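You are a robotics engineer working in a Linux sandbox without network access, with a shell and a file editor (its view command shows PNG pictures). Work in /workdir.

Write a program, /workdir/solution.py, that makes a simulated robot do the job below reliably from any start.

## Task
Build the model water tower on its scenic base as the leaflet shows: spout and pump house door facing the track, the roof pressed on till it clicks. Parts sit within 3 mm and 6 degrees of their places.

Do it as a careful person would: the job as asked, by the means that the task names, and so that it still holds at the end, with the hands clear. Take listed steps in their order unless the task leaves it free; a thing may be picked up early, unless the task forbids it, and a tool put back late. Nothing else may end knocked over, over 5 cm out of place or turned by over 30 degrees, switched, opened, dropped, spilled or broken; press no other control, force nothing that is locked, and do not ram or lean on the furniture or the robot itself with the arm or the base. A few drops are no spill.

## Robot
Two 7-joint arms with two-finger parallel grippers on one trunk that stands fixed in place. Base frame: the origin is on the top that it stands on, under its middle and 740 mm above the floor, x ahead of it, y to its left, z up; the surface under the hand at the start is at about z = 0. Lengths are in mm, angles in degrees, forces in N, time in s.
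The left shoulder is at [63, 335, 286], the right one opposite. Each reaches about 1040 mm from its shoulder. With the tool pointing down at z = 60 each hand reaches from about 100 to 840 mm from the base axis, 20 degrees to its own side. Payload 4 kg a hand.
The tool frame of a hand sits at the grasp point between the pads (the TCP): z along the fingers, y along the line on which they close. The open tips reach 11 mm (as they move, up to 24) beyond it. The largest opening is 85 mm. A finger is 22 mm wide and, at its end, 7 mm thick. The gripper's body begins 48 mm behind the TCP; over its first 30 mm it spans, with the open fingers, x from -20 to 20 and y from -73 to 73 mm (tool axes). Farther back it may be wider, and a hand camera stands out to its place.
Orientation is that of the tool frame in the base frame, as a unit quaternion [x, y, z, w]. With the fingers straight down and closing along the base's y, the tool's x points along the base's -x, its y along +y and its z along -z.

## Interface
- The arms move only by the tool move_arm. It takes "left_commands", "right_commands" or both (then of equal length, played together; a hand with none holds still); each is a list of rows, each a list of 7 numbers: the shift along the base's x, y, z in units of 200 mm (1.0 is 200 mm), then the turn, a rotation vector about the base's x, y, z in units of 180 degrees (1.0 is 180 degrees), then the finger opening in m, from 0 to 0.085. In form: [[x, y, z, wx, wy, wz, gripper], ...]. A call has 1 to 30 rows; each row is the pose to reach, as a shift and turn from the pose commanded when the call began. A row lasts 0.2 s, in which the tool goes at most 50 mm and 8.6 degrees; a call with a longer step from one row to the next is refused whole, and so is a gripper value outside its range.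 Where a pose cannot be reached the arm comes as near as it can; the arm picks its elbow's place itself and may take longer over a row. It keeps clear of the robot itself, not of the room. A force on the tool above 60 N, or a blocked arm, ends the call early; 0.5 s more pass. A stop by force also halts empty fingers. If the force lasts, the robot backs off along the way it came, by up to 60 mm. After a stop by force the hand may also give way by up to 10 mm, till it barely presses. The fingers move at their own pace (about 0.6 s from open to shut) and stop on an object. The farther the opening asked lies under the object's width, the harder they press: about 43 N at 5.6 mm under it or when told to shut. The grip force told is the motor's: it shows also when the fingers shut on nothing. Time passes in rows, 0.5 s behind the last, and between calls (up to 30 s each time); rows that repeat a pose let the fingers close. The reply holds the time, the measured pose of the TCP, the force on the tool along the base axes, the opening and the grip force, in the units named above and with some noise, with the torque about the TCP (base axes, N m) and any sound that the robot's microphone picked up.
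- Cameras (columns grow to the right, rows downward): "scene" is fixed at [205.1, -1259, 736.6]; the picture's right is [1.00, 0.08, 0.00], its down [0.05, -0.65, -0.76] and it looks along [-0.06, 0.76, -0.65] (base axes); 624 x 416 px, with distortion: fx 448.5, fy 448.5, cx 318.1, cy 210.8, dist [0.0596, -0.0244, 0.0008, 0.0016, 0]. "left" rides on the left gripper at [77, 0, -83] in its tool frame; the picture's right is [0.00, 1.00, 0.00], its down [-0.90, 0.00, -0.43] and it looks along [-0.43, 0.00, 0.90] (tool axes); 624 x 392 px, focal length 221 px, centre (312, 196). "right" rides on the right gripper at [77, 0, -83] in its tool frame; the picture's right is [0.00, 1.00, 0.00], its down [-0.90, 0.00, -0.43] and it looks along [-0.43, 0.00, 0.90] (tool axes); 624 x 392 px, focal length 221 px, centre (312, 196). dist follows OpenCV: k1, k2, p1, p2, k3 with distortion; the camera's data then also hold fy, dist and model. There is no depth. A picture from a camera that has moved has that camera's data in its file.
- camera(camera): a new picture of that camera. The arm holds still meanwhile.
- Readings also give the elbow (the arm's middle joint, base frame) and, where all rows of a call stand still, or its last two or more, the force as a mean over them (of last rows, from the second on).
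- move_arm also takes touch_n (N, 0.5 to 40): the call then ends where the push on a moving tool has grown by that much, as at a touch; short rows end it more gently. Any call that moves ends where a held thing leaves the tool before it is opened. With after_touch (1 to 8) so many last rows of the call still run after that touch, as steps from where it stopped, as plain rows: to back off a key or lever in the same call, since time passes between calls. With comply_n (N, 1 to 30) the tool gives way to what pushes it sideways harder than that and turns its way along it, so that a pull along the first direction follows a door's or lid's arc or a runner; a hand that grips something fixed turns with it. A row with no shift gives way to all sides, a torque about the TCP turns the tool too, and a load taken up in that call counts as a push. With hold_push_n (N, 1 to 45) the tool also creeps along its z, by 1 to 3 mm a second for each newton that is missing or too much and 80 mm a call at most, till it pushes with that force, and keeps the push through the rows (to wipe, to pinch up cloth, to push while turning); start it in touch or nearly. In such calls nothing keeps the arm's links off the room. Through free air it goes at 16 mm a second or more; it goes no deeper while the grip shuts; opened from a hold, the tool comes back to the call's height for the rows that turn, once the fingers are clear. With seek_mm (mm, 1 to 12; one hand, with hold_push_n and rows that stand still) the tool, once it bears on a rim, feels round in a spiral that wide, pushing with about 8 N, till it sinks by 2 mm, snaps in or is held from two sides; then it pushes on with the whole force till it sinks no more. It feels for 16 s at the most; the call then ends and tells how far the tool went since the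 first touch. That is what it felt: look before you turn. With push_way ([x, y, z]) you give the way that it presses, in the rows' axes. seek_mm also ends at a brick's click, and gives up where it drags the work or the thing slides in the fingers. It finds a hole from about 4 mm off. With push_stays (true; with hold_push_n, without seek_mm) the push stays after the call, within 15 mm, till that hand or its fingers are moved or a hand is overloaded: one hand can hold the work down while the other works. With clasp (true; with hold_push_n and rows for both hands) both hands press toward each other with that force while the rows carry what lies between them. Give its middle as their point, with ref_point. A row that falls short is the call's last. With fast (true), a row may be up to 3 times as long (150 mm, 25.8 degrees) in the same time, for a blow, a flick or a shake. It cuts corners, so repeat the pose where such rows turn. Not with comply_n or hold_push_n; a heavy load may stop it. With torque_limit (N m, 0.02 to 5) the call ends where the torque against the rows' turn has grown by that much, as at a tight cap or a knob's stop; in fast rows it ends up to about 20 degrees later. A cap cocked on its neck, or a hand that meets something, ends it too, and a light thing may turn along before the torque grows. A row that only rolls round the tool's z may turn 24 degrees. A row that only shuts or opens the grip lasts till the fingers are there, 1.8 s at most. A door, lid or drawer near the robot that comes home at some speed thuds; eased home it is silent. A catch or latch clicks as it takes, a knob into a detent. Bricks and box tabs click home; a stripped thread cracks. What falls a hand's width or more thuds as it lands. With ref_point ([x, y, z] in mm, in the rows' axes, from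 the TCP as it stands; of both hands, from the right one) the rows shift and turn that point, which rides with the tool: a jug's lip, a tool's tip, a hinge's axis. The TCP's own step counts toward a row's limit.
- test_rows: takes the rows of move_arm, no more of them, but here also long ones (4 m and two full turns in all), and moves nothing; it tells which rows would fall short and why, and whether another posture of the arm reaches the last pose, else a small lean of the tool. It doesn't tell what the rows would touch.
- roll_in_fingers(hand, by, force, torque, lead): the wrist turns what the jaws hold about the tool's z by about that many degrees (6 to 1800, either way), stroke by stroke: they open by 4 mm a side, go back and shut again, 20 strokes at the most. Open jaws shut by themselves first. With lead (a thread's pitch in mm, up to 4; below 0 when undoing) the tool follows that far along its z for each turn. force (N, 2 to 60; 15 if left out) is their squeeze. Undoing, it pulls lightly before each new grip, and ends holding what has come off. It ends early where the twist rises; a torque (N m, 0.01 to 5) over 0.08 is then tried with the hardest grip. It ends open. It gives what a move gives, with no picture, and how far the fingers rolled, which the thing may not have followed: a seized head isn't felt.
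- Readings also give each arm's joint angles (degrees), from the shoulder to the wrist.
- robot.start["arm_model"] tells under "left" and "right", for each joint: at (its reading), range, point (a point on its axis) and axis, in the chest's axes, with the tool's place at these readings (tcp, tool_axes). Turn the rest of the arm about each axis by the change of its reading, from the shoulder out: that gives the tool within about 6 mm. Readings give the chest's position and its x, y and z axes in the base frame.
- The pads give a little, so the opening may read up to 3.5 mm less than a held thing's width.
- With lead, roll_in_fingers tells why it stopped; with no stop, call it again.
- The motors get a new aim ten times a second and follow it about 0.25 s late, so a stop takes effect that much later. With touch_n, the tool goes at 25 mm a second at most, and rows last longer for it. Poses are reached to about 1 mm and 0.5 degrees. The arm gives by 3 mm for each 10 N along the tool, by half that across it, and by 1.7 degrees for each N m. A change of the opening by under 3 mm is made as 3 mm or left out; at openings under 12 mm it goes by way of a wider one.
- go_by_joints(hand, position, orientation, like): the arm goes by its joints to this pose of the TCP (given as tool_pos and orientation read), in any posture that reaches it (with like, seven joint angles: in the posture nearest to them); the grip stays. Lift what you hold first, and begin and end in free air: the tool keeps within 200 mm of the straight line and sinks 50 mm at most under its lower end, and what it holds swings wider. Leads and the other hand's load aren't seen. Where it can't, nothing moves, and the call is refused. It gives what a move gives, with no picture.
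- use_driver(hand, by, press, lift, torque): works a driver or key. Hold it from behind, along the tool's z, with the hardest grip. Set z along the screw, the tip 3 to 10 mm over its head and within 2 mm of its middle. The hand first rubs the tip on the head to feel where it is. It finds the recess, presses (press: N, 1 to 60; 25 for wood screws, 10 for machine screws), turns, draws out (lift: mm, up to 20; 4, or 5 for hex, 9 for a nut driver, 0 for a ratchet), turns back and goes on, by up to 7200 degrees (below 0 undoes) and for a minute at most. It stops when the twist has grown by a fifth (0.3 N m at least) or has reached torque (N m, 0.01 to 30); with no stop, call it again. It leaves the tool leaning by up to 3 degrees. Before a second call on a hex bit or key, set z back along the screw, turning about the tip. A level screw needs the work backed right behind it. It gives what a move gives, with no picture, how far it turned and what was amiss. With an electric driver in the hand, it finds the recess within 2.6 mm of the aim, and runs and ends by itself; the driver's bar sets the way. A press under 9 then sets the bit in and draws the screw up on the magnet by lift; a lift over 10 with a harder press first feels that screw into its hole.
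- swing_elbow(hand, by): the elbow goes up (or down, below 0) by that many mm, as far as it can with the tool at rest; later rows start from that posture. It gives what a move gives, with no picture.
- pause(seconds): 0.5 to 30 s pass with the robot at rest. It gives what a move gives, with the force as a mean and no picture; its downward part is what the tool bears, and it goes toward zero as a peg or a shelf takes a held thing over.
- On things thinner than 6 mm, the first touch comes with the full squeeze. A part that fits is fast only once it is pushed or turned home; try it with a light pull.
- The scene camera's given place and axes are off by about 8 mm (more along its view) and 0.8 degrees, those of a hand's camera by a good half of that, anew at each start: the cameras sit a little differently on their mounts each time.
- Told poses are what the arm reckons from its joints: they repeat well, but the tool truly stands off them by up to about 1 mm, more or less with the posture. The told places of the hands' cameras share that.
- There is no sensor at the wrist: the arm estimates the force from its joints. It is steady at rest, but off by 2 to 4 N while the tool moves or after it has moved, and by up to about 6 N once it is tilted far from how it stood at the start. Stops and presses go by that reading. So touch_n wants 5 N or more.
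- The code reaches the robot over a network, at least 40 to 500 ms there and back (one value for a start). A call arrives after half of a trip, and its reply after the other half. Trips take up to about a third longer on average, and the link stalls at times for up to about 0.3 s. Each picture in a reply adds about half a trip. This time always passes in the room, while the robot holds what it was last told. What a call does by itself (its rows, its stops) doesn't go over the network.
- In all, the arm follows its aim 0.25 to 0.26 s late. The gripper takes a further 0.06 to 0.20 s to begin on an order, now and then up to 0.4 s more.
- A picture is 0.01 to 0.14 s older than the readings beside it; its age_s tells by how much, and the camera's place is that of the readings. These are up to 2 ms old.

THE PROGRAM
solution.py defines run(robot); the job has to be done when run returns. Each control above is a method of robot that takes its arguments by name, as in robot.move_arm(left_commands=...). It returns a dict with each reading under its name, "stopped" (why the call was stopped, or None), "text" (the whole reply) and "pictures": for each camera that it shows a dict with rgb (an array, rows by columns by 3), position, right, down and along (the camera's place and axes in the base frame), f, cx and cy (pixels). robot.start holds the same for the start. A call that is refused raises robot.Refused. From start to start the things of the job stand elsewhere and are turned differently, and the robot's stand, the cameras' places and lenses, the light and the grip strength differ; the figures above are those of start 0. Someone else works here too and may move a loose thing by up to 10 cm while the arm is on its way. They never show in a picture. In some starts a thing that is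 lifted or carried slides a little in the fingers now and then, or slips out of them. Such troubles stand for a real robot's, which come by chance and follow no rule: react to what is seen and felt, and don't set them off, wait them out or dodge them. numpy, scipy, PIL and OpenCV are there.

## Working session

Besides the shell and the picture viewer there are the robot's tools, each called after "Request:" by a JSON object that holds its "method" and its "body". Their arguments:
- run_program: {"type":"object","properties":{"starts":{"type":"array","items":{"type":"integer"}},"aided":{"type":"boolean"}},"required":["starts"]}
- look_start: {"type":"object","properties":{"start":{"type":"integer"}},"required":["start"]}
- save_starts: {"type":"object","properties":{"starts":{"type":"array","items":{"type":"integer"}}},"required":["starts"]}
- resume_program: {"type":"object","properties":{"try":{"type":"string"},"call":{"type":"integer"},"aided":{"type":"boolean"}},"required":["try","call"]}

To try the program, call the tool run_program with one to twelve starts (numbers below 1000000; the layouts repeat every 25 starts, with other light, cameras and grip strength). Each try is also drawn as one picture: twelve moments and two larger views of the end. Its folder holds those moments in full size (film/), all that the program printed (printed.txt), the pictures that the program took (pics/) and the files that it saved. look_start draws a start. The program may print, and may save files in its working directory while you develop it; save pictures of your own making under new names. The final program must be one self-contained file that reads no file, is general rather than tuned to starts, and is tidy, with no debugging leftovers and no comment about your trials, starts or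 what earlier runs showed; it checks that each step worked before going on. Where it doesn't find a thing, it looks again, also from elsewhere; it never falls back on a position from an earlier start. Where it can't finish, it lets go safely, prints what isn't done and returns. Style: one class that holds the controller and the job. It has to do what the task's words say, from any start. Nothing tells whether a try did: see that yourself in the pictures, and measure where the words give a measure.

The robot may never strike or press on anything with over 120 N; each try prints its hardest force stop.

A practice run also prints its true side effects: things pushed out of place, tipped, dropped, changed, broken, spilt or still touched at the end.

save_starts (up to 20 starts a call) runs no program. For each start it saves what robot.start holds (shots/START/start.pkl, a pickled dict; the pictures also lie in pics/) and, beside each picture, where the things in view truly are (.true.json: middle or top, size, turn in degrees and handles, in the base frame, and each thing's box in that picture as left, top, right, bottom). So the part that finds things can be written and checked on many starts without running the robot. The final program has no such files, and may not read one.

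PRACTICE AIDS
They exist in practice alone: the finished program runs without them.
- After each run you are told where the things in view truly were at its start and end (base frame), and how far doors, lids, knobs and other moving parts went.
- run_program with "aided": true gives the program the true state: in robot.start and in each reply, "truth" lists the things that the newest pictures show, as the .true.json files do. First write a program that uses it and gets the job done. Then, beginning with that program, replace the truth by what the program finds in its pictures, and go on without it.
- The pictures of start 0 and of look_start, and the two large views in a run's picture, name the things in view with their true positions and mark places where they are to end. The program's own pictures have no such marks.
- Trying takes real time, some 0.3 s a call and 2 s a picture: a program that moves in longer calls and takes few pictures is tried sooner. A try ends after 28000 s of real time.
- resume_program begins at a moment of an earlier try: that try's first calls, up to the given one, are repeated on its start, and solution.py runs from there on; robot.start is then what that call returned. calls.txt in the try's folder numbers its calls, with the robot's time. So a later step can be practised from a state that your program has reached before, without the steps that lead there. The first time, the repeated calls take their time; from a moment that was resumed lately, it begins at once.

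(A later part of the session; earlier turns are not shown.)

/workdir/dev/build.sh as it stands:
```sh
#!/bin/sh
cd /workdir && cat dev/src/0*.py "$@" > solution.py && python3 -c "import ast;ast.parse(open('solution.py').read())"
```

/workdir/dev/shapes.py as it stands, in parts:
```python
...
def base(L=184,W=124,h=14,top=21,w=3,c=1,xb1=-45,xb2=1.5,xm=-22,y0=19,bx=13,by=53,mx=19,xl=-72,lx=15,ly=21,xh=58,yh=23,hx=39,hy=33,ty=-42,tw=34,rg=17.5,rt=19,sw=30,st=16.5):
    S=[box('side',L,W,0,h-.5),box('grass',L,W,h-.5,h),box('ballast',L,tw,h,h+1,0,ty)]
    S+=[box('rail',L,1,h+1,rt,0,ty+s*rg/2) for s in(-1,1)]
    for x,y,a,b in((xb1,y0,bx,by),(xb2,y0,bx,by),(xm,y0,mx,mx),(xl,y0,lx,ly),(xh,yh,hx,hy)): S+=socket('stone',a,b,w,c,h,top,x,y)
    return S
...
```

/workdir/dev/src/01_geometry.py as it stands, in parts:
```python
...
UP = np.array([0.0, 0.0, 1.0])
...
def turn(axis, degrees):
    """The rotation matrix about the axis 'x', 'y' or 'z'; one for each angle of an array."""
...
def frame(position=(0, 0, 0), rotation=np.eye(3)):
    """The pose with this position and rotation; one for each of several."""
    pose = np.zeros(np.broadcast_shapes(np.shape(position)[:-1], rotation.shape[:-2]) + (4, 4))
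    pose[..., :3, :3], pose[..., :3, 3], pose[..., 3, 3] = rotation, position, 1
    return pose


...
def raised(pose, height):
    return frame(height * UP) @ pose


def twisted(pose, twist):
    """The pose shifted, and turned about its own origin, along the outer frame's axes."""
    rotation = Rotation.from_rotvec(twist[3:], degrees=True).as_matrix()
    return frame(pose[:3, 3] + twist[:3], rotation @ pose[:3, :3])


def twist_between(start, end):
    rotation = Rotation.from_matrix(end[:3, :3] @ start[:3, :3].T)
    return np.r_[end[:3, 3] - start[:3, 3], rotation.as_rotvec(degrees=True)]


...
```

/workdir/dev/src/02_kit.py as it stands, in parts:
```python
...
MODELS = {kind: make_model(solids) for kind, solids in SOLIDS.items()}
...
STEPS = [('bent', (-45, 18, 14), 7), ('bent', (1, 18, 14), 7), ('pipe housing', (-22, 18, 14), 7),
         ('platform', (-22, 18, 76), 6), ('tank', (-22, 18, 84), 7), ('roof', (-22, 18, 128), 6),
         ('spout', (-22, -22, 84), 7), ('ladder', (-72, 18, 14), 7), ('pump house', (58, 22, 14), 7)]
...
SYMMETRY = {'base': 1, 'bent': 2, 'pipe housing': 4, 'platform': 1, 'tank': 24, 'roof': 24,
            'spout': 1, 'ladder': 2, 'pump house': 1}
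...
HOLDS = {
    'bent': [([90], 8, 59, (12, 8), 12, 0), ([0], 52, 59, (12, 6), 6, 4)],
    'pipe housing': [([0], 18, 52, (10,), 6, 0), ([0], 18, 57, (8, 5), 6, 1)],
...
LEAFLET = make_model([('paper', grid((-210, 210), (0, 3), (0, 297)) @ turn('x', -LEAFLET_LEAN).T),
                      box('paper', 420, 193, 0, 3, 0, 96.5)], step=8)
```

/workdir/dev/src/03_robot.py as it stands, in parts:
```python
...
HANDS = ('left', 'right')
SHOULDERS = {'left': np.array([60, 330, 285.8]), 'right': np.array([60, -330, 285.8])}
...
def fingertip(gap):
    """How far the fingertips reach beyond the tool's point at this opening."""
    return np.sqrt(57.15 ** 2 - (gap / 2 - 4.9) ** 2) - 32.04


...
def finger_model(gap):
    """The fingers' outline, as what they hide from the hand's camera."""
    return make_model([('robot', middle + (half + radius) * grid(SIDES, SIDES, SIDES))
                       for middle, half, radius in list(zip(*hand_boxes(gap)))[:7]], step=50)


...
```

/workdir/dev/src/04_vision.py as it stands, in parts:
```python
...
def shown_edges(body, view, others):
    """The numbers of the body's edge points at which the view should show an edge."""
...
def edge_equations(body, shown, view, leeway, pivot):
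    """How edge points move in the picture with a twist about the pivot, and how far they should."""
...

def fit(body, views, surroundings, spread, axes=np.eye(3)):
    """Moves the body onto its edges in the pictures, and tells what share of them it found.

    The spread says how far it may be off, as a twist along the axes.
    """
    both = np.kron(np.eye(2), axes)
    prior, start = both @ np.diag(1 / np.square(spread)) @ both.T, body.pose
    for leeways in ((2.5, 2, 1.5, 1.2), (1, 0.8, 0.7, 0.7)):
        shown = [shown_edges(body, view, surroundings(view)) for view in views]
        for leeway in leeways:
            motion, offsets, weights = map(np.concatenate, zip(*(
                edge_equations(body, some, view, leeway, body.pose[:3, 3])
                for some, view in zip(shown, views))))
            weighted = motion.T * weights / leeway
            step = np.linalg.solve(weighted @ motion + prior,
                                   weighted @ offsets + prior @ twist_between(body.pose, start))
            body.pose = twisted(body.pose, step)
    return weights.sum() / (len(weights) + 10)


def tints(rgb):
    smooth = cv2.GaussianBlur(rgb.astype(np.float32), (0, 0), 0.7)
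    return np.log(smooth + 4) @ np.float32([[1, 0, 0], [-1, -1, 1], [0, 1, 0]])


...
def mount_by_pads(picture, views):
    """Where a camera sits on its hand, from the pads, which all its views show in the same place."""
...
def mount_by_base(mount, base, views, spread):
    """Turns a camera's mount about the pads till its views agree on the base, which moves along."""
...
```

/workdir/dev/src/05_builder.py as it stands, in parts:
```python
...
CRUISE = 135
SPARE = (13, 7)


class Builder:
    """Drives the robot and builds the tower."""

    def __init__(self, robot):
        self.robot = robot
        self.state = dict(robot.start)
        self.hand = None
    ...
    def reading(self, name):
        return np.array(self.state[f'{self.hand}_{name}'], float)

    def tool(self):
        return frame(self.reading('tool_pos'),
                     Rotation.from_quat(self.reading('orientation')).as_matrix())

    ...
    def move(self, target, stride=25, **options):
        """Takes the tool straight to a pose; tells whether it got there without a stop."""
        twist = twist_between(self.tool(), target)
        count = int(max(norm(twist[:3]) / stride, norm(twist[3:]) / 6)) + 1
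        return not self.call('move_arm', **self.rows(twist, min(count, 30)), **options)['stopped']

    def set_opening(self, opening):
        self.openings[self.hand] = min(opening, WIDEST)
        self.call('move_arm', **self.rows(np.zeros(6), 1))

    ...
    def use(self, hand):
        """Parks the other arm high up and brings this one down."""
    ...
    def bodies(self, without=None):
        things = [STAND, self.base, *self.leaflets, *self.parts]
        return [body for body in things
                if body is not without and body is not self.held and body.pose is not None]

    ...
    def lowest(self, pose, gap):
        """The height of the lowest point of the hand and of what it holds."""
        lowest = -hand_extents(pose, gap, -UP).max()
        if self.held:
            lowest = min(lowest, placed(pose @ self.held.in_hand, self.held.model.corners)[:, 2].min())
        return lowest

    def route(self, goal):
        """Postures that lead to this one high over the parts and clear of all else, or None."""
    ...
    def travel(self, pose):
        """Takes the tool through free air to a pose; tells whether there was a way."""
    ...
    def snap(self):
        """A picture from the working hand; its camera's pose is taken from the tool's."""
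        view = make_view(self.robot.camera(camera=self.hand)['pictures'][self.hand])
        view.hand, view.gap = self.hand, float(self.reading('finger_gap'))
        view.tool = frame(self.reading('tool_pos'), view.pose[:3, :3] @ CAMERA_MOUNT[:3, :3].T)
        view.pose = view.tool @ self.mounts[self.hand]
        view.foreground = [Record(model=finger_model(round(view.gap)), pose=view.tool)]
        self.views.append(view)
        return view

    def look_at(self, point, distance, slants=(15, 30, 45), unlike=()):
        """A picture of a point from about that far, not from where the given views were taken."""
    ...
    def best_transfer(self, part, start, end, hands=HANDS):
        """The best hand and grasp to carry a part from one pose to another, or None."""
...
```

```bash
cd /workdir && python3 - <<'E'
p='dev/src/04_vision.py'; s=open(p).read()
a=s.index('def fit(body'); b=s.index('def tints')
s=s[:a]+'''def fit(body, views, surroundings, spread, pivot=None):
    """Moves the body onto its edges in the pictures, and tells what share of them it found.

    The spread says how far it may be off, as a twist about the pivot or else about its origin.
    """
    start = anchor = body.pose if pivot is None else frame(pivot)
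    prior, relative = np.diag(1 / np.square(spread)), inv(anchor) @ body.pose
    for leeways in ((2.5, 2, 1.5, 1.2), (1, 0.8, 0.7, 0.7)):
        shown = [shown_edges(body, view, surroundings(view)) for view in views]
        for leeway in leeways:
            motion, offsets, weights = map(np.concatenate, zip(*(
                edge_equations(body, some, view, leeway, anchor[:3, 3])
                for some, view in zip(shown, views))))
            weighted = motion.T * weights / leeway
            anchor = twisted(anchor, np.linalg.solve(
                weighted @ motion + prior, weighted @ offsets + prior @ twist_between(anchor, start)))
            body.pose = anchor @ relative
    return weights.sum() / (len(weights) + 10)


'''+s[b:]
open(p,'w').write(s)

p='dev/src/05_builder.py'; s=open(p).read()
s=s.replace('''        twist = twist_between(self.tool(), target)
        count''','''        twist = np.round(twist_between(self.tool(), target) / STEP) * STEP
        if not twist.any():
            return True
        count''')
s=s.replace('''SPARE = (13, 7)
''','''SPARE = (13, 7)

# The smallest twist that the arm follows.
STEP = np.repeat([1, 0.5], 3)

# How far a thing that rests on something level may be from where it is thought to be.
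ROUGHLY = [4, 4, 0.5, 0.05, 0.05, 6]
NEARLY = [1, 1, 0.5, 0.05, 0.05, 1]
''')
s=s.replace('''        self.views.append(view)
        return view
''','''        if self.held:
            view.foreground.append(Record(model=self.held.model, pose=view.tool @ self.held.in_hand))
        self.views.append(view)
        return view
''')
open(p,'w').write(s)
E
cat > dev/src/06_handling.py <<'E'
    # ---- measuring

    def refit(self, body, views, spread):
        others = self.bodies(body)
        return fit(body, views, lambda view: others + view.foreground, spread)

    def refit_load(self, views):
        """Measures how the held part sits in the fingers."""
        load = Record(model=self.held.model, pose=self.held.in_hand)
        riding = [Record(**{**vars(view), 'pose': self.mounts[self.hand]}) for view in views]
        fingers = [Record(model=finger_model(round(views[-1].gap)), pose=np.eye(4))]
        share = fit(load, riding, lambda _: fingers, [1.5, 0.4, 1.5, 0.7, 2, 1],
                    (fingertip(views[-1].gap) - 8) * UP)
        self.held.in_hand = load.pose
        views[-1].foreground[1].pose = views[-1].tool @ load.pose
        return share

    def refit_base(self, views, spread=NEARLY):
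        share = self.refit(self.base, views, spread)
        for part in self.parts:
            if part.seat is not None:
                part.pose = self.base.pose @ part.seat
        return share

    # ---- handling a part

    def pick(self, part, plan):
        part.pose = plan.start
        self.use(plan.hand)
        self.set_opening(plan.width + SPARE[0])
        rise = self.rise(part.pose)
        if not self.travel(raised(part.pose @ plan.grasp, rise)):
            return False
        views = []
        for height in (rise, 35, 0):
            if not self.move(raised(part.pose @ plan.grasp, height), touch_n=7):
                return False
            views.append(self.snap())
            self.note('pick', part, self.refit(part, views[-2:], ROUGHLY))
        self.move(part.pose @ plan.grasp, touch_n=7)
        self.set_opening(0)
        self.note('shut', part, 0)
        in_hand = inv(self.tool()) @ part.pose
        self.held, part.in_hand = part, in_hand
        self.move(raised(self.tool(), 20), stride=10)
        self.note('lift', part, self.refit_load([self.snap()]))
        self.move(raised(self.tool(), rise - 20))
        return True

    def put(self, part, seat, rim, plan):
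        def aim(height):
            return raised(self.base.pose @ seat @ inv(part.in_hand), height)

        rise = self.rise(self.base.pose @ seat)
        if not self.travel(aim(rise)):
            return False
        views = []
        for height in (rise, rim + 20, rim + 4):
            if not self.move(aim(height), touch_n=8):
                return False
            views.append(self.snap())
            self.note('load', part, self.refit_load(views[-2:]))
            self.note('base', self.base, self.refit_base(views[-2:]))
        self.move(aim(rim + 4))
        self.note('aimed', part, twist_between(self.tool(), aim(0)))
        self.move(raised(self.tool(), -rim - 7), stride=2, touch_n=10)
        self.note('down', part, twist_between(self.tool(), aim(0)))
        if part.kind == 'roof':
            self.move(raised(self.tool(), -14), stride=2, touch_n=30)
            self.note('press', part, twist_between(self.tool(), aim(0)))
        self.note('load', part, self.refit_load([self.snap()]))
        self.move(raised(self.tool(), 1))
        self.set_opening(plan.width + SPARE[1])
        self.held, part.seat, part.pose = None, seat, self.base.pose @ seat
        self.move(raised(self.tool(), rise - 20), stride=15)
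        views = [self.snap()]
        self.note('base', self.base, self.refit_base(views))
        self.note('set', part, self.refit(part, views, ROUGHLY))
        print('   seat error', twist_between(seat, inv(self.base.pose) @ part.pose).round(1))
        return True

E
cat > dev/aided.py <<'E'

import pickle, time
np.set_printoptions(precision=1,suppress=True,linewidth=200)
KIND={'scenic base':'base','timber bent':'bent','pipe housing':'pipe housing','tower ladder':'ladder','pump house':'pump house','tank platform':'platform','water tank':'tank','water spout':'spout','tank roof':'roof'}
def true_pose(t):
    k=KIND.get(t['name']); R=turn('z',t['yaw']); c=np.array([*t['centre'][:2],t['foot_top_z'][0]])
    if 'leaflet' in t['name']: return frame(c+R@[0,-96.5,0],R)
    return frame(c+R@[0,{'spout':7,'platform':11}.get(k,0),0],R)
class Rec:
    def __init__(s,robot): s.r=robot; s.start=robot.start; s.Refused=robot.Refused; s.log=[]; s.calls=[]; s.state=dict(robot.start); s.tag=None; s.truth={}; s.now=[]; s.note(robot.start); s.out=open('log.txt','w')
    def note(s,r):
        for t in r.get('truth',[]): s.truth[t['name'],tuple(t['centre'])]=t
        s.now=r.get('truth',s.now)
    def say(s,*a): print(*a,file=s.out,flush=True)
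    def __getattr__(s,n):
        def f(**k):
            try: r=getattr(s.r,n)(**k)
            except s.Refused as e: s.say('REFUSED',n,np.round(k.get('like',0)),e); raise
            s.state.update(r); s.note(r); s.calls.append(n)
            if n=='camera': s.log.append((s.tag,k['camera'],r['pictures'][k['camera']],{a:b for a,b in s.state.items() if a not in('pictures','text')}))
            extra=[l for l in r['text'].split('\n') if not l.startswith(('left_','right_','time','chest'))]
            if n!='camera' and (r['stopped'] or extra): s.say('  #',len(s.calls),n,r['stopped'],extra,[q for q in r if not q.startswith(('left_','right_','time','chest','text','truth','pictures','stopped'))])
            return r
        return f
def run(robot):
    robot=Rec(robot); b=Builder(robot)
    def note(tag,p,x):
        pose=b.tool()@p.in_hand if b.held is p else p.pose
        T=[t for t in robot.now if KIND.get(t['name'])==p.kind]; e=''
        if T:
            t=min(T,key=lambda t:norm(true_pose(t)[:3,3]-pose[:3,3])); e=twist_between(true_pose(t),pose); per=360/SYMMETRY[p.kind]; e[5]=(e[5]+per/2)%per-per/2; e=f"{e} tilt {t['tilt']}"
        robot.say(len(robot.calls),len(robot.log)-1,tag,p.kind,np.round(x,2).tolist(),e,'F',b.reading('wrist_force'),'gap',b.reading('finger_gap'),b.reading('finger_force'))
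    b.note=note
    def sync():
        T=list(robot.truth.values())
        b.parts=[Record(model=MODELS[KIND[t['name']]],pose=true_pose(t),kind=KIND[t['name']],seat=None) for i,t in enumerate(T) if t['name'] in KIND and t['name']!='scenic base']
        b.leaflets=[Record(model=LEAFLET,pose=true_pose(t)) for i,t in enumerate(sorted(T,key=lambda t:t['name'],reverse=True)) if 'leaflet' in t['name']]
    b.base.pose=true_pose([t for t in robot.start['truth'] if t['name']=='scenic base'][0]); c=b.base.pose[:3,3]
    b.use(min(HANDS,key=lambda h:norm(SHOULDERS[h]-c)))
    for k in range(6): b.look_at(c,430,(25,),b.views)
    m=mount_by_pads(robot.start['pictures'][b.hand],b.views)
    for v in b.views: v.pose=v.tool@m
    b.mounts[b.hand]=mount_by_base(m,b.base,b.views,[5,5,1,.01,.01,2])
    sync(); b.cruise=CRUISE
    try:
      for kind,place,rim in STEPS:
        robot.tag=kind
        p=[p for p in b.parts if p.kind==kind and p.seat is None][0]
        plan=b.best_transfer(p,p.pose,b.base.pose@frame(place),[b.hand])
        if plan is None: print('no plan',kind); break
        robot.say('PLAN',kind,plan.cost,plan.grasp[:3,3],np.degrees(np.arccos(-plan.grasp[2,2])))
        seat=inv(b.base.pose)@plan.end
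        if not b.pick(p,plan): print('pick failed',kind); break
        if not b.put(p,seat,rim,plan): print('put failed',kind); break
    finally:
        pickle.dump(dict(log=robot.log,truth=list(robot.truth.values()),start=robot.start,mounts=b.mounts),open('log.pkl','wb'))
E
sh dev/build.sh dev/aided.py
```

```text
(no output)
```

Request:
{"method": "run_program", "body": {"starts": [1], "aided": true}}

```text
start 1: the program ran to its end; ended at 300 s after 152 calls; force stops 0; side effects: wt tank is still touched; picture: runs/012_start1/film.png
truly, at the start (base frame, mm): scenic base middle [370.0, 399.0, 11.0], turned -45.0 degrees; timber bent middle [468.0, 439.0, 34.0], turned -139.0 degrees; timber bent middle [542.0, 468.0, 34.0], turned -154.0 degrees; pipe housing middle [416.0, 701.0, 31.0], turned 177.0 degrees; tower ladder middle [186.0, 432.0, 59.0], turned -147.0 degrees; pump house middle [267.0, 114.0, 26.0], turned -101.0 degrees; tank platform middle [421.0, 529.0, 8.0], turned -129.0 degrees; water tank middle [215.0, 234.0, 25.0], turned -34.0 degrees; water spout middle [233.0, 400.0, 25.0], turned -127.0 degrees; tank roof middle [205.0, 538.0, 16.0], turned 73.0 degrees; thumb nut middle [468.0, 624.0, 7.0], turned 45.0 degrees; white spacer middle [501.0, 660.0, 19.0], turned -135.0 degrees; track curve middle [611.0, 537.0, 20.0], turned -135.0 degrees; white spacer middle [535.0, 694.0, 19.0], turned -135.0 degrees; track curve middle [656.0, 582.0, 20.0], turned -135.0 degrees; white spacer middle [569.0, 728.0, 19.0], turned -135.0 degrees
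truly, at the end (base frame, mm): scenic base middle [370.0, 399.0, 11.0], turned -45.0 degrees; timber bent middle [351.0, 444.0, 51.0], turned -45.0 degrees; timber bent middle [384.0, 411.0, 51.0], turned -45.0 degrees; pipe housing middle [368.0, 427.0, 45.0], turned -45.0 degrees; tower ladder middle [186.0, 432.0, 59.0], turned -147.0 degrees; pump house middle [267.0, 114.0, 26.0], turned -101.0 degrees; tank platform middle [358.0, 419.0, 91.0], turned -45.0 degrees; water tank middle [367.0, 428.0, 125.0], turned 69.0 degrees; water spout middle [233.0, 400.0, 25.0], turned -127.0 degrees; tank roof middle [205.0, 538.0, 16.0], turned 73.0 degrees; thumb nut middle [468.0, 624.0, 7.0], turned 45.0 degrees; track curve middle [611.0, 537.0, 20.0], turned -135.0 degrees; white spacer middle [501.0, 660.0, 19.0], turned -135.0 degrees; water tower leaflet middle [571.0, 189.0, 133.0], turned -135.0 degrees; white spacer middle [535.0, 694.0, 19.0], turned -135.0 degrees; track curve middle [656.0, 582.0, 20.0], turned -135.0 degrees
   seat error [ 0.2 -0.9  0.1  0.   0.   1.4]
   seat error [-0.6 -1.5  0.1  0.   0.   0.7]
   seat error [ 0.1  0.1  0.   0.   0.  -0.2]
   seat error [ 0.  -1.4  2.3  0.  -0.  -0.6]
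put failed tank
```

```bash
cd /workdir && cat runs/012_start1/log.txt | cut -c1-260
```

```text
PLAN bent 2.759198943423632e-08 [ 0.   0.  72.1] 0.0
  # 20 move_arm None ["left joints allow a turn about the tool's z of: [270.0, -150.0]"] ["left joints allow a turn about the tool's z of"]
22 6 pick bent 0.68 [-0.4 -0.2  0.3 -0.   0.  -0.7] tilt 0 F [-1.2  1.7  0.8] gap 20.8 0.1
  # 23 move_arm None ["left joints allow a turn about the tool's z of: [350.0, -120.0]"] ["left joints allow a turn about the tool's z of"]
24 7 pick bent 0.65 [-0.2 -0.4  0.8 -0.   0.  -0.4] tilt 0 F [-0.9  0.4 -0.5] gap 20.8 0.1
  # 25 move_arm None ["left joints allow a turn about the tool's z of: [350.0, -120.0]"] ["left joints allow a turn about the tool's z of"]
26 8 pick bent 0.61 [-0.  -0.6  0.8 -0.1  0.  -0.1] tilt 0 F [-0.2  1.1 -0.4] gap 20.8 0.1
  # 27 move_arm None ["left joints allow a turn about the tool's z of: [350.0, -120.0]"] ["left joints allow a turn about the tool's z of"]
  # 28 move_arm None ["left joints allow a turn about the tool's z of: [350.0, -120.0]"] ["left joints allow a turn about the tool's z of"]
28 8 shut bent 0 [-0.   0.4  0.8 -0.1  0.  -0.1] tilt 1 F [1.3 1.8 0. ] gap 8.0 25.5
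  # 29 move_arm None ["left joints allow a turn about the tool's z of: [350.0, -120.0]"] ["left joints allow a turn about the tool's z of"]
30 9 lift bent 0.57 [ 0.3  0.3  0.7 -0.  -0.3 -0.2] tilt 1 F [ 0.2  0.6 -0.6] gap 8.0 26.0
  # 31 move_arm None ["left joints allow a turn about the tool's z of: [360.0, -120.0]"] ["left joints allow a turn about the tool's z of"]
  # 35 move_arm None ["left joints allow a turn about the tool's z of: [20.0, -340.0]"] ["left joints allow a turn about the tool's z of"]
36 10 load bent 0.57 [-0.  -1.1  0.6 -0.4  0.1 -0.3] tilt 0 F [-3.5  1.3  0.6] gap 8.0 26.0
36 10 base base 0.77 [ 0.2 -0.5 -0.3 -0.  -0.  -0.1] tilt 0 F [-3.5  1.3  0.6] gap 8.0 26.0
  # 37 move_arm None ["left joints allow a turn about the tool's z of: [100.0, -360.0]"] ["left joints allow a turn about the tool's z of"]
38 11 load bent 0.6 [ 0.1  0.1  0.5 -0.1  0.2 -0.3] tilt 0 F [-2.   0.5  0. ] gap 8.0 25.8
38 11 base base 0.76 [ 0.3 -0.3  0.  -0.  -0.  -0.1] tilt 0 F [-2.   0.5  0. ] gap 8.0 25.8
  # 39 move_arm None ["left joints allow a turn about the tool's z of: [90.0, -360.0]"] ["left joints allow a turn about the tool's z of"]
40 12 load bent 0.58 [-2.3 -2.6  2.8 -1.5  0.8  0.3] tilt 0 F [-2.2  1.4  1. ] gap 8.0 25.6
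40 12 base base 0.76 [ 0.3 -0.2  0.1 -0.1 -0.  -0.1] tilt 0 F [-2.2  1.4  1. ] gap 8.0 25.6
  # 41 move_arm None ["left joints allow a turn about the tool's z of: [90.0, -360.0]"] ["left joints allow a turn about the tool's z of"]
41 12 aimed bent [-1.31, 0.5, -11.06, -0.45, 0.42, 0.1] [-0.9 -1.6  4.   0.4 -0.5 -0.2] tilt 3 F [-2.7  2.  -0.3] gap 7.7 25.7
  # 42 move_arm stopped in row 5 (left hand): the force on the tool changed by as much as was asked; the commanded pose now lies on the row's line, as far along as the tool got ["left joints allow a turn about the tool's z of: [90.0, -360.0]", "stopped in row 
42 12 down bent [-0.41, 0.8, -8.26, -0.41, 0.32, 0.1] [-0.9 -1.9  3.2  0.3 -0.4  0.8] tilt 2 F [-1.4  1.7  2.9] gap 7.7 25.7
43 13 load bent 0.49 [-2.7 -3.9  4.7 -0.5  0.5 -0.4] tilt 2 F [-1.4  1.7  2.9] gap 7.7 25.7
  # 44 move_arm None ["left joints allow a turn about the tool's z of: [90.0, -360.0]"] ["left joints allow a turn about the tool's z of"]
  # 45 move_arm None ["left joints allow a turn about the tool's z of: [90.0, -360.0]"] ["left joints allow a turn about the tool's z of"]
  # 46 move_arm None ["left joints allow a turn about the tool's z of: [20.0, -340.0]"] ["left joints allow a turn about the tool's z of"]
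47 14 base base 0.76 [ 0.7 -0.3  0.1 -0.1 -0.1 -0.1] tilt 0 F [-2.1 -0.1  0.9] gap 14.7 0.0
47 14 set bent 0.54 [ 0.1 -0.5  0.1 -0.1 -0.1  1.3] tilt 8 F [-2.1 -0.1  0.9] gap 14.7 0.0
PLAN bent 0.722776073541166 [ 0.   0.  72.1] 0.0
  # 48 move_arm None ["left joints allow a turn about the tool's z of: [20.0, -340.0]"] ["left joints allow a turn about the tool's z of"]
52 15 pick bent 0.6 [-0.8 -0.3  0.3  0.  -0.   0.3] tilt 0 F [-0.9  0.   0.3] gap 20.8 0.0
  # 53 move_arm None ["left joints allow a turn about the tool's z of: [330.0, -120.0]"] ["left joints allow a turn about the tool's z of"]
54 16 pick bent 0.58 [-0.4 -0.2  1.  -0.  -0.   0.1] tilt 0 F [-0.7  0.1 -1. ] gap 20.8 0.2
  # 55 move_arm None ["left joints allow a turn about the tool's z of: [330.0, -120.0]"] ["left joints allow a turn about the tool's z of"]
56 17 pick bent 0.58 [-0.3 -0.3  0.8 -0.  -0.  -0.3] tilt 0 F [-1.1  1.2  0.5] gap 20.8 0.0
  # 57 move_arm None ["left joints allow a turn about the tool's z of: [330.0, -120.0]"] ["left joints allow a turn about the tool's z of"]
  # 58 move_arm None ["left joints allow a turn about the tool's z of: [330.0, -120.0]"] ["left joints allow a turn about the tool's z of"]
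58 17 shut bent 0 [-0.3 -0.3  0.8 -0.  -0.  -0.3] tilt 0 F [-1.1  1.1  0.1] gap 8.0 26.1
  # 59 move_arm None ["left joints allow a turn about the tool's z of: [330.0, -120.0]"] ["left joints allow a turn about the tool's z of"]
60 18 lift bent 0.49 [-1.7  3.1  2.6  1.5  0.2  0.1] tilt 0 F [-1.8  0.1 -1.3] gap 8.0 25.8
  # 61 move_arm None ["left joints allow a turn about the tool's z of: [320.0, -120.0]"] ["left joints allow a turn about the tool's z of"]
65 19 load bent 0.55 [ 0.2 -0.5  4.5  1.1 -1.9 -0.6] tilt 2 F [-0.7  0.7 -0.3] gap 8.0 25.9
65 19 base base 0.76 [ 0.2 -0.6 -0.3 -0.1 -0.1 -0.1] tilt 0 F [-0.7  0.7 -0.3] gap 8.0 25.9
  # 66 move_arm None ["left joints allow a turn about the tool's z of: [100.0, -360.0]"] ["left joints allow a turn about the tool's z of"]
67 20 load bent 0.56 [ 0.1 -1.2  4.4 -0.  -0.1 -0.7] tilt 1 F [-2.2  0.8  1.6] gap 8.0 25.8
67 20 base base 0.75 [ 0.4 -0.4 -0.2 -0.1 -0.  -0.1] tilt 0 F [-2.2  0.8  1.6] gap 8.0 25.8
  # 68 move_arm None ["left joints allow a turn about the tool's z of: [100.0, -360.0]"] ["left joints allow a turn about the tool's z of"]
69 21 load bent 0.58 [-2.3 -3.7  2.8 -2.2  1.8  0.1] tilt 1 F [-1.6  1.2  0. ] gap 8.0 26.7
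69 21 base base 0.75 [ 0.4 -0.3 -0.3 -0.   0.  -0. ] tilt 0 F [-1.6  1.2  0. ] gap 8.0 26.7
  # 70 move_arm None ["left joints allow a turn about the tool's z of: [100.0, -360.0]"] ["left joints allow a turn about the tool's z of"]
70 21 aimed bent [-0.41, -0.81, -11.35, 0.06, 0.33, -0.17] [-1.3 -2.6  3.  -0.1 -0.3  0.1] tilt 2 F [-3.5 -0.4 -0.4] gap 8.0 26.1
  # 71 move_arm stopped in row 5 (left hand): the force on the tool changed by as much as was asked; the commanded pose now lies on the row's line, as far along as the tool got ["left joints allow a turn about the tool's z of: [100.0, -360.0]", "stopped in row
71 21 down bent [-0.51, -0.51, -8.95, -0.09, 0.39, -0.17] [-1.1 -1.7  3.6  0.1 -0.4  0.1] tilt 2 F [-2.1  1.9 -0.4] gap 8.0 25.1
72 22 load bent 0.53 [-3.1 -3.9  5.1 -1.   0.7  0. ] tilt 2 F [-2.1  1.9 -0.4] gap 8.0 25.1
  # 73 move_arm None ["left joints allow a turn about the tool's z of: [100.0, -360.0]"] ["left joints allow a turn about the tool's z of"]
  # 74 move_arm None ["left joints allow a turn about the tool's z of: [100.0, -360.0]"] ["left joints allow a turn about the tool's z of"]
  # 75 move_arm None ["left joints allow a turn about the tool's z of: [30.0, -360.0]"] ["left joints allow a turn about the tool's z of"]
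76 23 base base 0.75 [ 0.7  0.1 -0.2 -0.  -0.   0. ] tilt 0 F [ 0.  -0.4  0.2] gap 14.7 0.0
76 23 set bent 0.47 [-0.4 -0.5 -0.2  0.   0.   0.7] tilt 8 F [ 0.  -0.4  0.2] gap 14.7 0.0
PLAN pipe housing 3.2681309118608066 [ 0.  0. 67.] 0.0
  # 77 move_arm None ["left joints allow a turn about the tool's z of: [30.0, -360.0]"] ["left joints allow a turn about the tool's z of"]
80 24 pick pipe housing 0.71 [ 0.  -0.3 -0.1 -0.   0.  -0.9] tilt 0 F [-1.   0.1 -0.4] gap 30.7 0.0
  # 81 move_arm None ["left joints allow a turn about the tool's z of: [170.0, -270.0]"] ["left joints allow a turn about the tool's z of"]
82 25 pick pipe housing 0.74 [ 0.2  0.2 -0.1 -0.   0.  -0.7] tilt 0 F [0.3 1.6 0.4] gap 30.7 0.0
  # 83 move_arm None ["left joints allow a turn about the tool's z of: [170.0, -270.0]"] ["left joints allow a turn about the tool's z of"]
84 26 pick pipe housing 0.75 [ 0.2  0.  -0.2 -0.   0.  -0.4] tilt 0 F [-1.9  0.8  2.2] gap 30.7 0.0
  # 85 move_arm None ["left joints allow a turn about the tool's z of: [170.0, -270.0]"] ["left joints allow a turn about the tool's z of"]
  # 86 move_arm None ["left joints allow a turn about the tool's z of: [170.0, -270.0]"] ["left joints allow a turn about the tool's z of"]
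86 26 shut pipe housing 0 [ 0.2  0.  -0.2 -0.   0.  -0.4] tilt 1 F [-0.6  0.6  2.6] gap 17.9 25.9
  # 87 move_arm None ["left joints allow a turn about the tool's z of: [170.0, -270.0]"] ["left joints allow a turn about the tool's z of"]
88 27 lift pipe housing 0.7 [-0.5 -0.9 -1.7 -0.5 -0.7 -0.4] tilt 1 F [-0.6 -0.1 -2.6] gap 17.9 25.6
  # 89 move_arm None ["left joints allow a turn about the tool's z of: [170.0, -270.0]"] ["left joints allow a turn about the tool's z of"]
92 28 load pipe housing 0.74 [ 0.9 -0.5 -1.2  0.4  0.2 -0.1] tilt 1 F [-0.6 -0.4 -1.4] gap 17.9 25.7
92 28 base base 0.63 [-0.4  0.5  1.8 -0.   0.   0.1] tilt 0 F [-0.6 -0.4 -1.4] gap 17.9 25.7
  # 93 move_arm None ["left joints allow a turn about the tool's z of: [360.0, -140.0]"] ["left joints allow a turn about the tool's z of"]
94 29 load pipe housing 0.66 [ 1.6 -1.  -2.5 -0.1  0.3  0. ] tilt 1 F [-1.6  0.8  1.1] gap 17.9 25.8
94 29 base base 0.67 [-0.1  0.4  0.9 -0.   0.1 -0. ] tilt 0 F [-1.6  0.8  1.1] gap 17.9 25.8
  # 95 move_arm None ["left joints allow a turn about the tool's z of: [360.0, -130.0]"] ["left joints allow a turn about the tool's z of"]
96 30 load pipe housing 0.45 [-0.1  0.6 -1.   0.9  1.2  0.2] tilt 1 F [-2.5 -0.5  2.8] gap 17.9 25.6
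96 30 base base 0.72 [ 0.2  0.2  0.4 -0.   0.2 -0.1] tilt 0 F [-2.5 -0.5  2.8] gap 17.9 25.6
  # 97 move_arm None ["left joints allow a turn about the tool's z of: [360.0, -130.0]"] ["left joints allow a turn about the tool's z of"]
97 30 aimed pipe housing [-0.1, -0.16, -10.89, 0.07, -0.04, 0.33] [ 0.5 -0.4 -0.7 -0.1  0.2 -0.4] tilt 2 F [-2.   0.2  2.7] gap 17.9 26.0
  # 98 move_arm None ["left joints allow a turn about the tool's z of: [360.0, -130.0]"] ["left joints allow a turn about the tool's z of"]
98 30 down pipe housing [-0.1, -0.06, 1.41, -0.07, -0.1, 0.22] [ 0.4 -0.4 -1.   0.1  0.3 -0.3] tilt 2 F [-2.   3.3  6.1] gap 17.9 25.7
99 31 load pipe housing 0.42 [ 0.2 -0.3  0.2 -1.2 -0.2 -0.2] tilt 2 F [-2.   3.3  6.1] gap 17.9 25.7
  # 100 move_arm None ["left joints allow a turn about the tool's z of: [360.0, -130.0]"] ["left joints allow a turn about the tool's z of"]
  # 101 move_arm None ["left joints allow a turn about the tool's z of: [360.0, -130.0]"] ["left joints allow a turn about the tool's z of"]
  # 102 move_arm None ["left joints allow a turn about the tool's z of: [360.0, -70.0]"] ["left joints allow a turn about the tool's z of"]
103 32 base base 0.67 [ 0.1  0.6  1.  -0.   0.2 -0. ] tilt 0 F [-1.5 -1.3 -0.5] gap 25.0 0.0
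103 32 set pipe housing 0.53 [-0.5  0.9  1.1 -0.   0.2 -0.2] tilt 0 F [-1.5 -1.3 -0.5] gap 25.0 0.0
PLAN platform 5.3379764717781555 [ 0.   0.  21.3] 0.0
  # 104 move_arm None ["left joints allow a turn about the tool's z of: [360.0, -70.0]"] ["left joints allow a turn about the tool's z of"]
  # 106 move_arm None ["left joints allow a turn about the tool's z of: [350.0, -120.0]"] ["left joints allow a turn about the tool's z of"]
107 33 pick platform 0.72 [ 0.1 -0.6  0.5 -0.  -0.   0.1] tilt 0 F [-1.3  0.5  1.7] gap 71.0 0.0
  # 108 move_arm None ["left joints allow a turn about the tool's z of: [350.0, -120.0]"] ["left joints allow a turn about the tool's z of"]
109 34 pick platform 0.71 [ 0.6 -0.5  0.1 -0.  -0.   0.2] tilt 0 F [-0.9 -0.2  1.8] gap 71.0 0.0
  # 110 move_arm None ["left joints allow a turn about the tool's z of: [350.0, -120.0]"] ["left joints allow a turn about the tool's z of"]
111 35 pick platform 0.69 [ 0.8 -0.6 -0.1 -0.  -0.   0.2] tilt 0 F [-1.4  0.8  3.3] gap 71.0 0.1
  # 112 move_arm None ["left joints allow a turn about the tool's z of: [350.0, -120.0]"] ["left joints allow a turn about the tool's z of"]
  # 113 move_arm None ["left joints allow a turn about the tool's z of: [350.0, -120.0]"] ["left joints allow a turn about the tool's z of"]
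113 35 shut platform 0 [ 0.8  0.4 -0.1 -0.  -0.   0.2] tilt 0 F [-1.4  1.   2.6] gap 57.9 25.5
  # 114 move_arm None ["left joints allow a turn about the tool's z of: [350.0, -120.0]"] ["left joints allow a turn about the tool's z of"]
115 36 lift platform 0.67 [ 0.4 -0.   0.3 -0.2 -0.   0.1] tilt 0 F [0.5 0.7 1.1] gap 57.9 25.9
  # 116 move_arm None ["left joints allow a turn about the tool's z of: [350.0, -120.0]"] ["left joints allow a turn about the tool's z of"]
120 37 load platform 0.7 [ 1.   0.6 -0.4  0.2  0.1  0.1] tilt 0 F [-0.7  0.8  0.6] gap 57.9 25.7
120 37 base base 0.75 [ 0.7 -0.  -0.  -0.   0.1 -0.1] tilt 0 F [-0.7  0.8  0.6] gap 57.9 25.7
  # 121 move_arm None ["left joints allow a turn about the tool's z of: [110.0, -360.0]"] ["left joints allow a turn about the tool's z of"]
122 38 load platform 0.7 [ 0.3  0.5 -0.3  0.2  0.2  0.1] tilt 0 F [-0.2 -1.5 -0.5] gap 57.9 25.3
122 38 base base 0.76 [ 0.7  0.1 -0.1 -0.   0.1  0. ] tilt 0 F [-0.2 -1.5 -0.5] gap 57.9 25.3
  # 123 move_arm None ["left joints allow a turn about the tool's z of: [100.0, -360.0]"] ["left joints allow a turn about the tool's z of"]
124 39 load platform 0.69 [ 1.1  0.5 -0.2  0.2  0.   0.3] tilt 0 F [-0.8  0.6  4.2] gap 57.9 25.6
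124 39 base base 0.77 [ 0.8  0.2  0.1 -0.   0.   0. ] tilt 0 F [-0.8  0.6  4.2] gap 57.9 25.6
  # 125 move_arm None ["left joints allow a turn about the tool's z of: [100.0, -360.0]"] ["left joints allow a turn about the tool's z of"]
125 39 aimed platform [-0.66, 0.08, -11.5, -0.32, 0.17, -0.11] [ 0.9  0.8  0.6  0.3 -0.2  0.2] tilt 0 F [-0.8  0.7  8.8] gap 57.9 25.7
  # 126 move_arm stopped in row 6 (left hand): the force on the tool changed by as much as was asked; the commanded pose now lies on the row's line, as far along as the tool got ["left joints allow a turn about the tool's z of: [100.0, -360.0]", "stopped in ro
126 39 down platform [-0.26, 0.68, -8.7, -0.44, -0.13, -0.21] [1.4 0.2 5.8 0.4 0.1 0.3] tilt 8 F [-1.7 -0.5  0.4] gap 57.9 26.0
127 40 load platform 0.66 [ 0.8  0.6  7.1  5.4 -4.9  0.4] tilt 8 F [-1.7 -0.5  0.4] gap 57.9 26.0
  # 128 move_arm None ["left joints allow a turn about the tool's z of: [100.0, -360.0]"] ["left joints allow a turn about the tool's z of"]
  # 129 move_arm None ["left joints allow a turn about the tool's z of: [100.0, -360.0]"] ["left joints allow a turn about the tool's z of"]
  # 130 move_arm None ["left joints allow a turn about the tool's z of: [110.0, -360.0]"] ["left joints allow a turn about the tool's z of"]
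131 41 base base 0.76 [ 0.8  0.1 -0.4 -0.  -0.   0. ] tilt 0 F [-1.3  0.7 -1.2] gap 65.3 0.0
131 41 set platform 0.44 [ 0.2 -0.4 -0.1 -0.  -0.  -0.6] tilt 8 F [-1.3  0.7 -1.2] gap 65.3 0.0
PLAN tank 3.695737549218857 [-2.2  0.  42.1] 19.999999999999993
  # 132 move_arm None ["left joints allow a turn about the tool's z of: [110.0, -360.0]"] ["left joints allow a turn about the tool's z of"]
136 42 pick tank 0.8 [ 0.5  0.4 -0.5 -0.   0.   0.9] tilt 0 F [-3.   0.2  2. ] gap 67.8 0.0
  # 137 move_arm None ["left joints allow a turn about the tool's z of: [260.0, -300.0]"] ["left joints allow a turn about the tool's z of"]
138 43 pick tank 0.81 [ 0.7  0.4  0.3 -0.1  0.1  5.7] tilt 0 F [-0.5  0.4  1.7] gap 67.8 0.1
  # 139 move_arm None ["left joints allow a turn about the tool's z of: [260.0, -290.0]"] ["left joints allow a turn about the tool's z of"]
140 44 pick tank 0.79 [ 0.5  0.8 -0.2 -0.2  0.2  5.5] tilt 0 F [-1.1 -0.1  0.5] gap 67.8 0.1
  # 141 move_arm None ["left joints allow a turn about the tool's z of: [260.0, -300.0]"] ["left joints allow a turn about the tool's z of"]
  # 142 move_arm None ["left joints allow a turn about the tool's z of: [260.0, -300.0]"] ["left joints allow a turn about the tool's z of"]
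142 44 shut tank 0 [ 0.5  0.8 -0.2 -0.2  0.2  5.5] tilt 0 F [-2.2  0.2 -0.9] gap 54.7 26.2
  # 143 move_arm None ["left joints allow a turn about the tool's z of: [260.0, -300.0]"] ["left joints allow a turn about the tool's z of"]
144 45 lift tank 0.71 [ 0.2  1.  -0.5 -0.5 -0.3  5.9] tilt 0 F [-1.5 -0.1  0.3] gap 54.7 25.3
  # 145 move_arm None ["left joints allow a turn about the tool's z of: [170.0, -190.0]"] ["left joints allow a turn about the tool's z of"]
149 46 load tank 0.6 [-0.8 -1.  -0.2 -0.1  0.3  6. ] tilt 0 F [-1.9  0.8 -0.9] gap 54.7 25.9
149 46 base base 0.71 [ 0.2  0.2 -0.  -0.  -0.   0. ] tilt 0 F [-1.9  0.8 -0.9] gap 54.7 25.9
  # 150 move_arm None ["left joints allow a turn about the tool's z of: [270.0, -220.0]"] ["left joints allow a turn about the tool's z of"]
151 47 load tank 0.62 [-1.1 -1.3 -0.4 -0.1  0.5  5.9] tilt 0 F [-0.6  1.2  2.2] gap 54.7 25.8
151 47 base base 0.71 [ 0.1  0.2 -0.1 -0.  -0.1  0.1] tilt 0 F [-0.6  1.2  2.2] gap 54.7 25.8
  # 152 move_arm stopped in row 1 (left hand): the force on the tool changed by as much as was asked; the commanded pose now lies on the row's line, as far along as the tool got ["left joints allow a turn about the tool's z of: [270.0, -230.0]", "stopped in ro
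```

View /workdir/runs/012_start1/film.png

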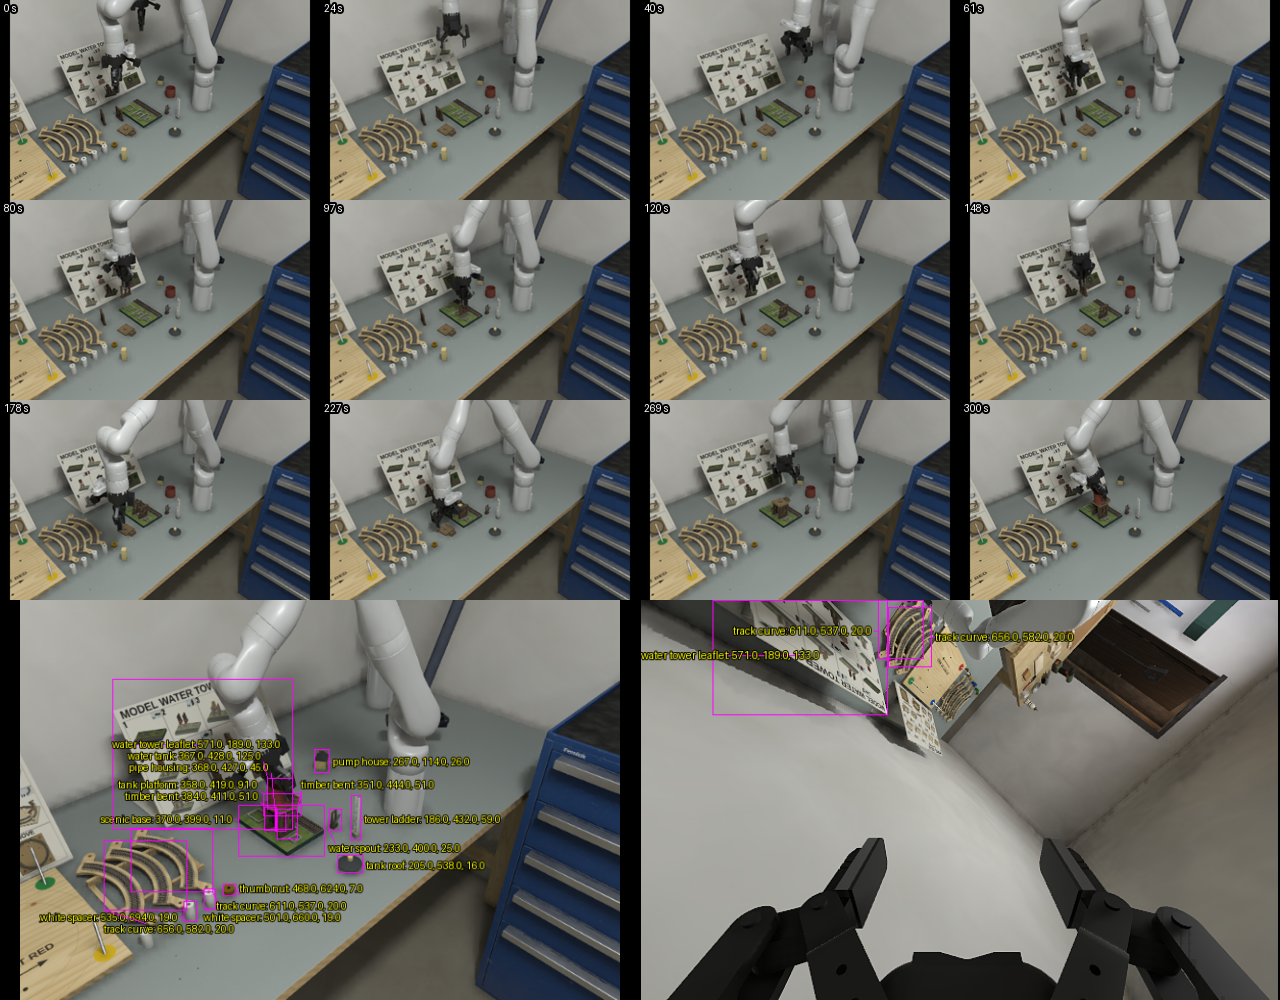

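```bash
cd /workdir && sed -i "s/if not l.startswith(('left_','right_','time','chest'))\]/if not l.startswith(('left','right','time','chest','stopped'))]/; s/s.say('  #',len(s.calls),n,r\['stopped'\],extra,.*$/s.say('  #',len(s.calls),n,(r['stopped'] or '')[:70],extra,[q for q in r if not q.startswith(('left','right','time','chest','text','truth','pictures','stopped'))])/" dev/aided.py && cat > tmp/v.py <<'E'
# crops of logged pictures: run, list, x0,y0,x1,y1, scale
import pickle,sys,cv2,numpy as np
D=pickle.load(open(f'runs/{sys.argv[1]}/log.pkl','rb')); L=D['log']
x0,y0,x1,y1,sc,n=eval(sys.argv[3]); ims=[]
for i in eval(sys.argv[2]):
    im=cv2.resize(L[i][2]['rgb'][y0:y1,x0:x1,::-1],None,fx=sc,fy=sc,interpolation=cv2.INTER_CUBIC); im=(255*(im/255.)**.7).astype('u1'); cv2.putText(im,str(i),(4,20),0,.7,(0,255,255),2); ims.append(im)
while len(ims)%n: ims.append(ims[0]*0)
cv2.imwrite('tmp/a.png',np.vstack([np.hstack(ims[k:k+n]) for k in range(0,len(ims),n)]))
E
python3 tmp/v.py 012_start1 "[8,10,12,30]" "242,100,382,330,3.2,4"
```

```text
(no output)
```

View /workdir/tmp/a.png

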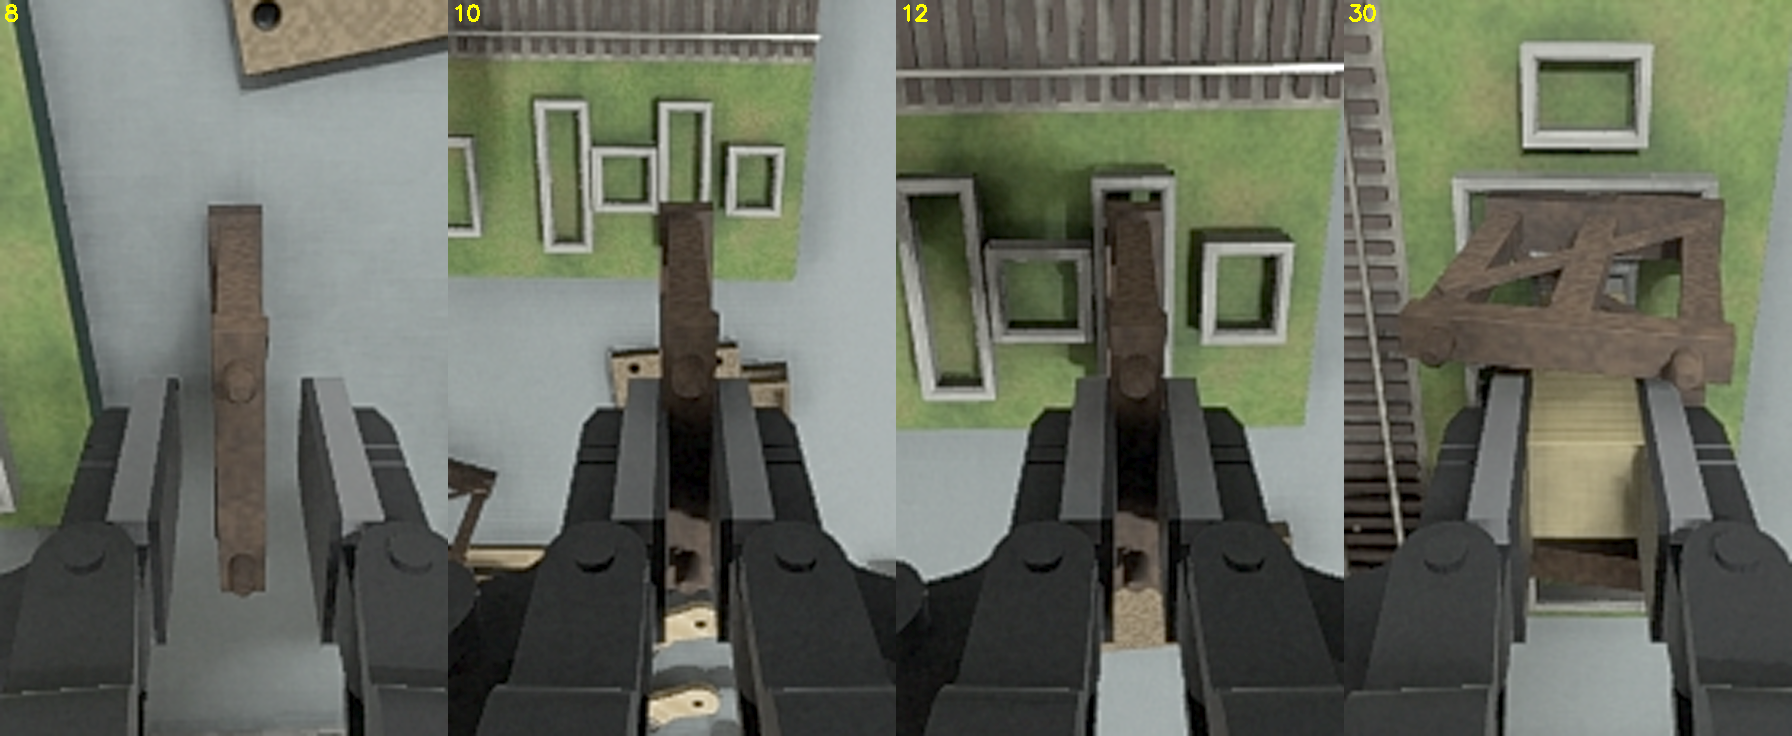

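```bash
cd /workdir && python3 - <<'E'
p='dev/src/04_vision.py'; s=open(p).read()
s=s.replace("prior, relative = np.diag(1 / np.square(spread))","prior, relative = np.diag(10 / np.square(spread))")
open(p,'w').write(s)
p='dev/src/05_builder.py'; s=open(p).read()
s=s.replace("ROUGHLY = [4, 4, 0.5, 0.05, 0.05, 6]\nNEARLY = [1, 1, 0.5, 0.05, 0.05, 1]","ROUGHLY = [6, 6, 0.1, 0.05, 0.05, 10]\nNEARLY = [2, 2, 0.1, 0.05, 0.05, 2]")
open(p,'w').write(s)
p='dev/src/02_kit.py'; s=open(p).read()
s=s.replace("[([90], 8, 59, (12, 8), 12, 0), ([0], 52, 59, (12, 6), 6, 4)]","[([0], 52, 59, (12, 6), 6, 0), ([90], 8, 59, (12, 8), 12, 3)]")
open(p,'w').write(s)
p='dev/src/06_handling.py'; s=open(p).read()
s=s.replace('''        in_hand = inv(self.tool()) @ part.pose
        self.held, part.in_hand = part, in_hand
        self.move(raised(self.tool(), 20), stride=10)
        self.note('lift', part, self.refit_load([self.snap()]))
        self.move(raised(self.tool(), rise - 20))
''','''        # The pads square the part up, but leave it as it stood in their own plane.
        pads = frame((fingertip(plan.width) - 8) * UP)
        off = twist_between(pads, inv(self.tool()) @ part.pose @ plan.grasp @ pads)
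        self.held = part
        part.in_hand = twisted(pads, off * (1, 0, 1, 0, 1, 0)) @ inv(plan.grasp @ pads)
        self.snap(); self.note('held', part, off)
        self.move(raised(self.tool(), 20), stride=10)
        self.snap(); self.note('lift', part, 0)
        self.move(raised(self.tool(), rise - 20))
        self.snap(); self.note('up', part, 0)
''')
s=s.replace("self.note('load', part, self.refit_load(views[-2:]))","self.note('load', part, 0)").replace("self.note('load', part, self.refit_load([self.snap()]))","self.snap(); self.note('load', part, 0)")
s=s.replace("        print('   seat error', twist_between(seat, inv(self.base.pose) @ part.pose).round(1))\n","")
open(p,'w').write(s)
p='dev/aided.py'; s=open(p).read()
s=s.replace("print('no plan',kind); break","print('no plan',kind); continue")
s=s.replace("if n=='camera': s.log.append((s.tag,k['camera'],r['pictures'][k['camera']],{a:b for a,b in s.state.items() if a not in('pictures','text')}))","if n=='camera': s.log.append((s.tag,k['camera'],r['pictures'][k['camera']],{**{a:b for a,b in s.state.items() if a not in('pictures','text')},'held':s.b.held and (s.b.held.kind,s.b.held.in_hand)}))")
s=s.replace("b=Builder(robot)","b=robot.b=Builder(robot)")
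s=s.replace("robot.say('PLAN',kind,plan.cost,","robot.say('PLAN',kind,plan.width,round(plan.cost),")
open(p,'w').write(s)
E
sh dev/build.sh dev/aided.py
```

```text
(no output)
```

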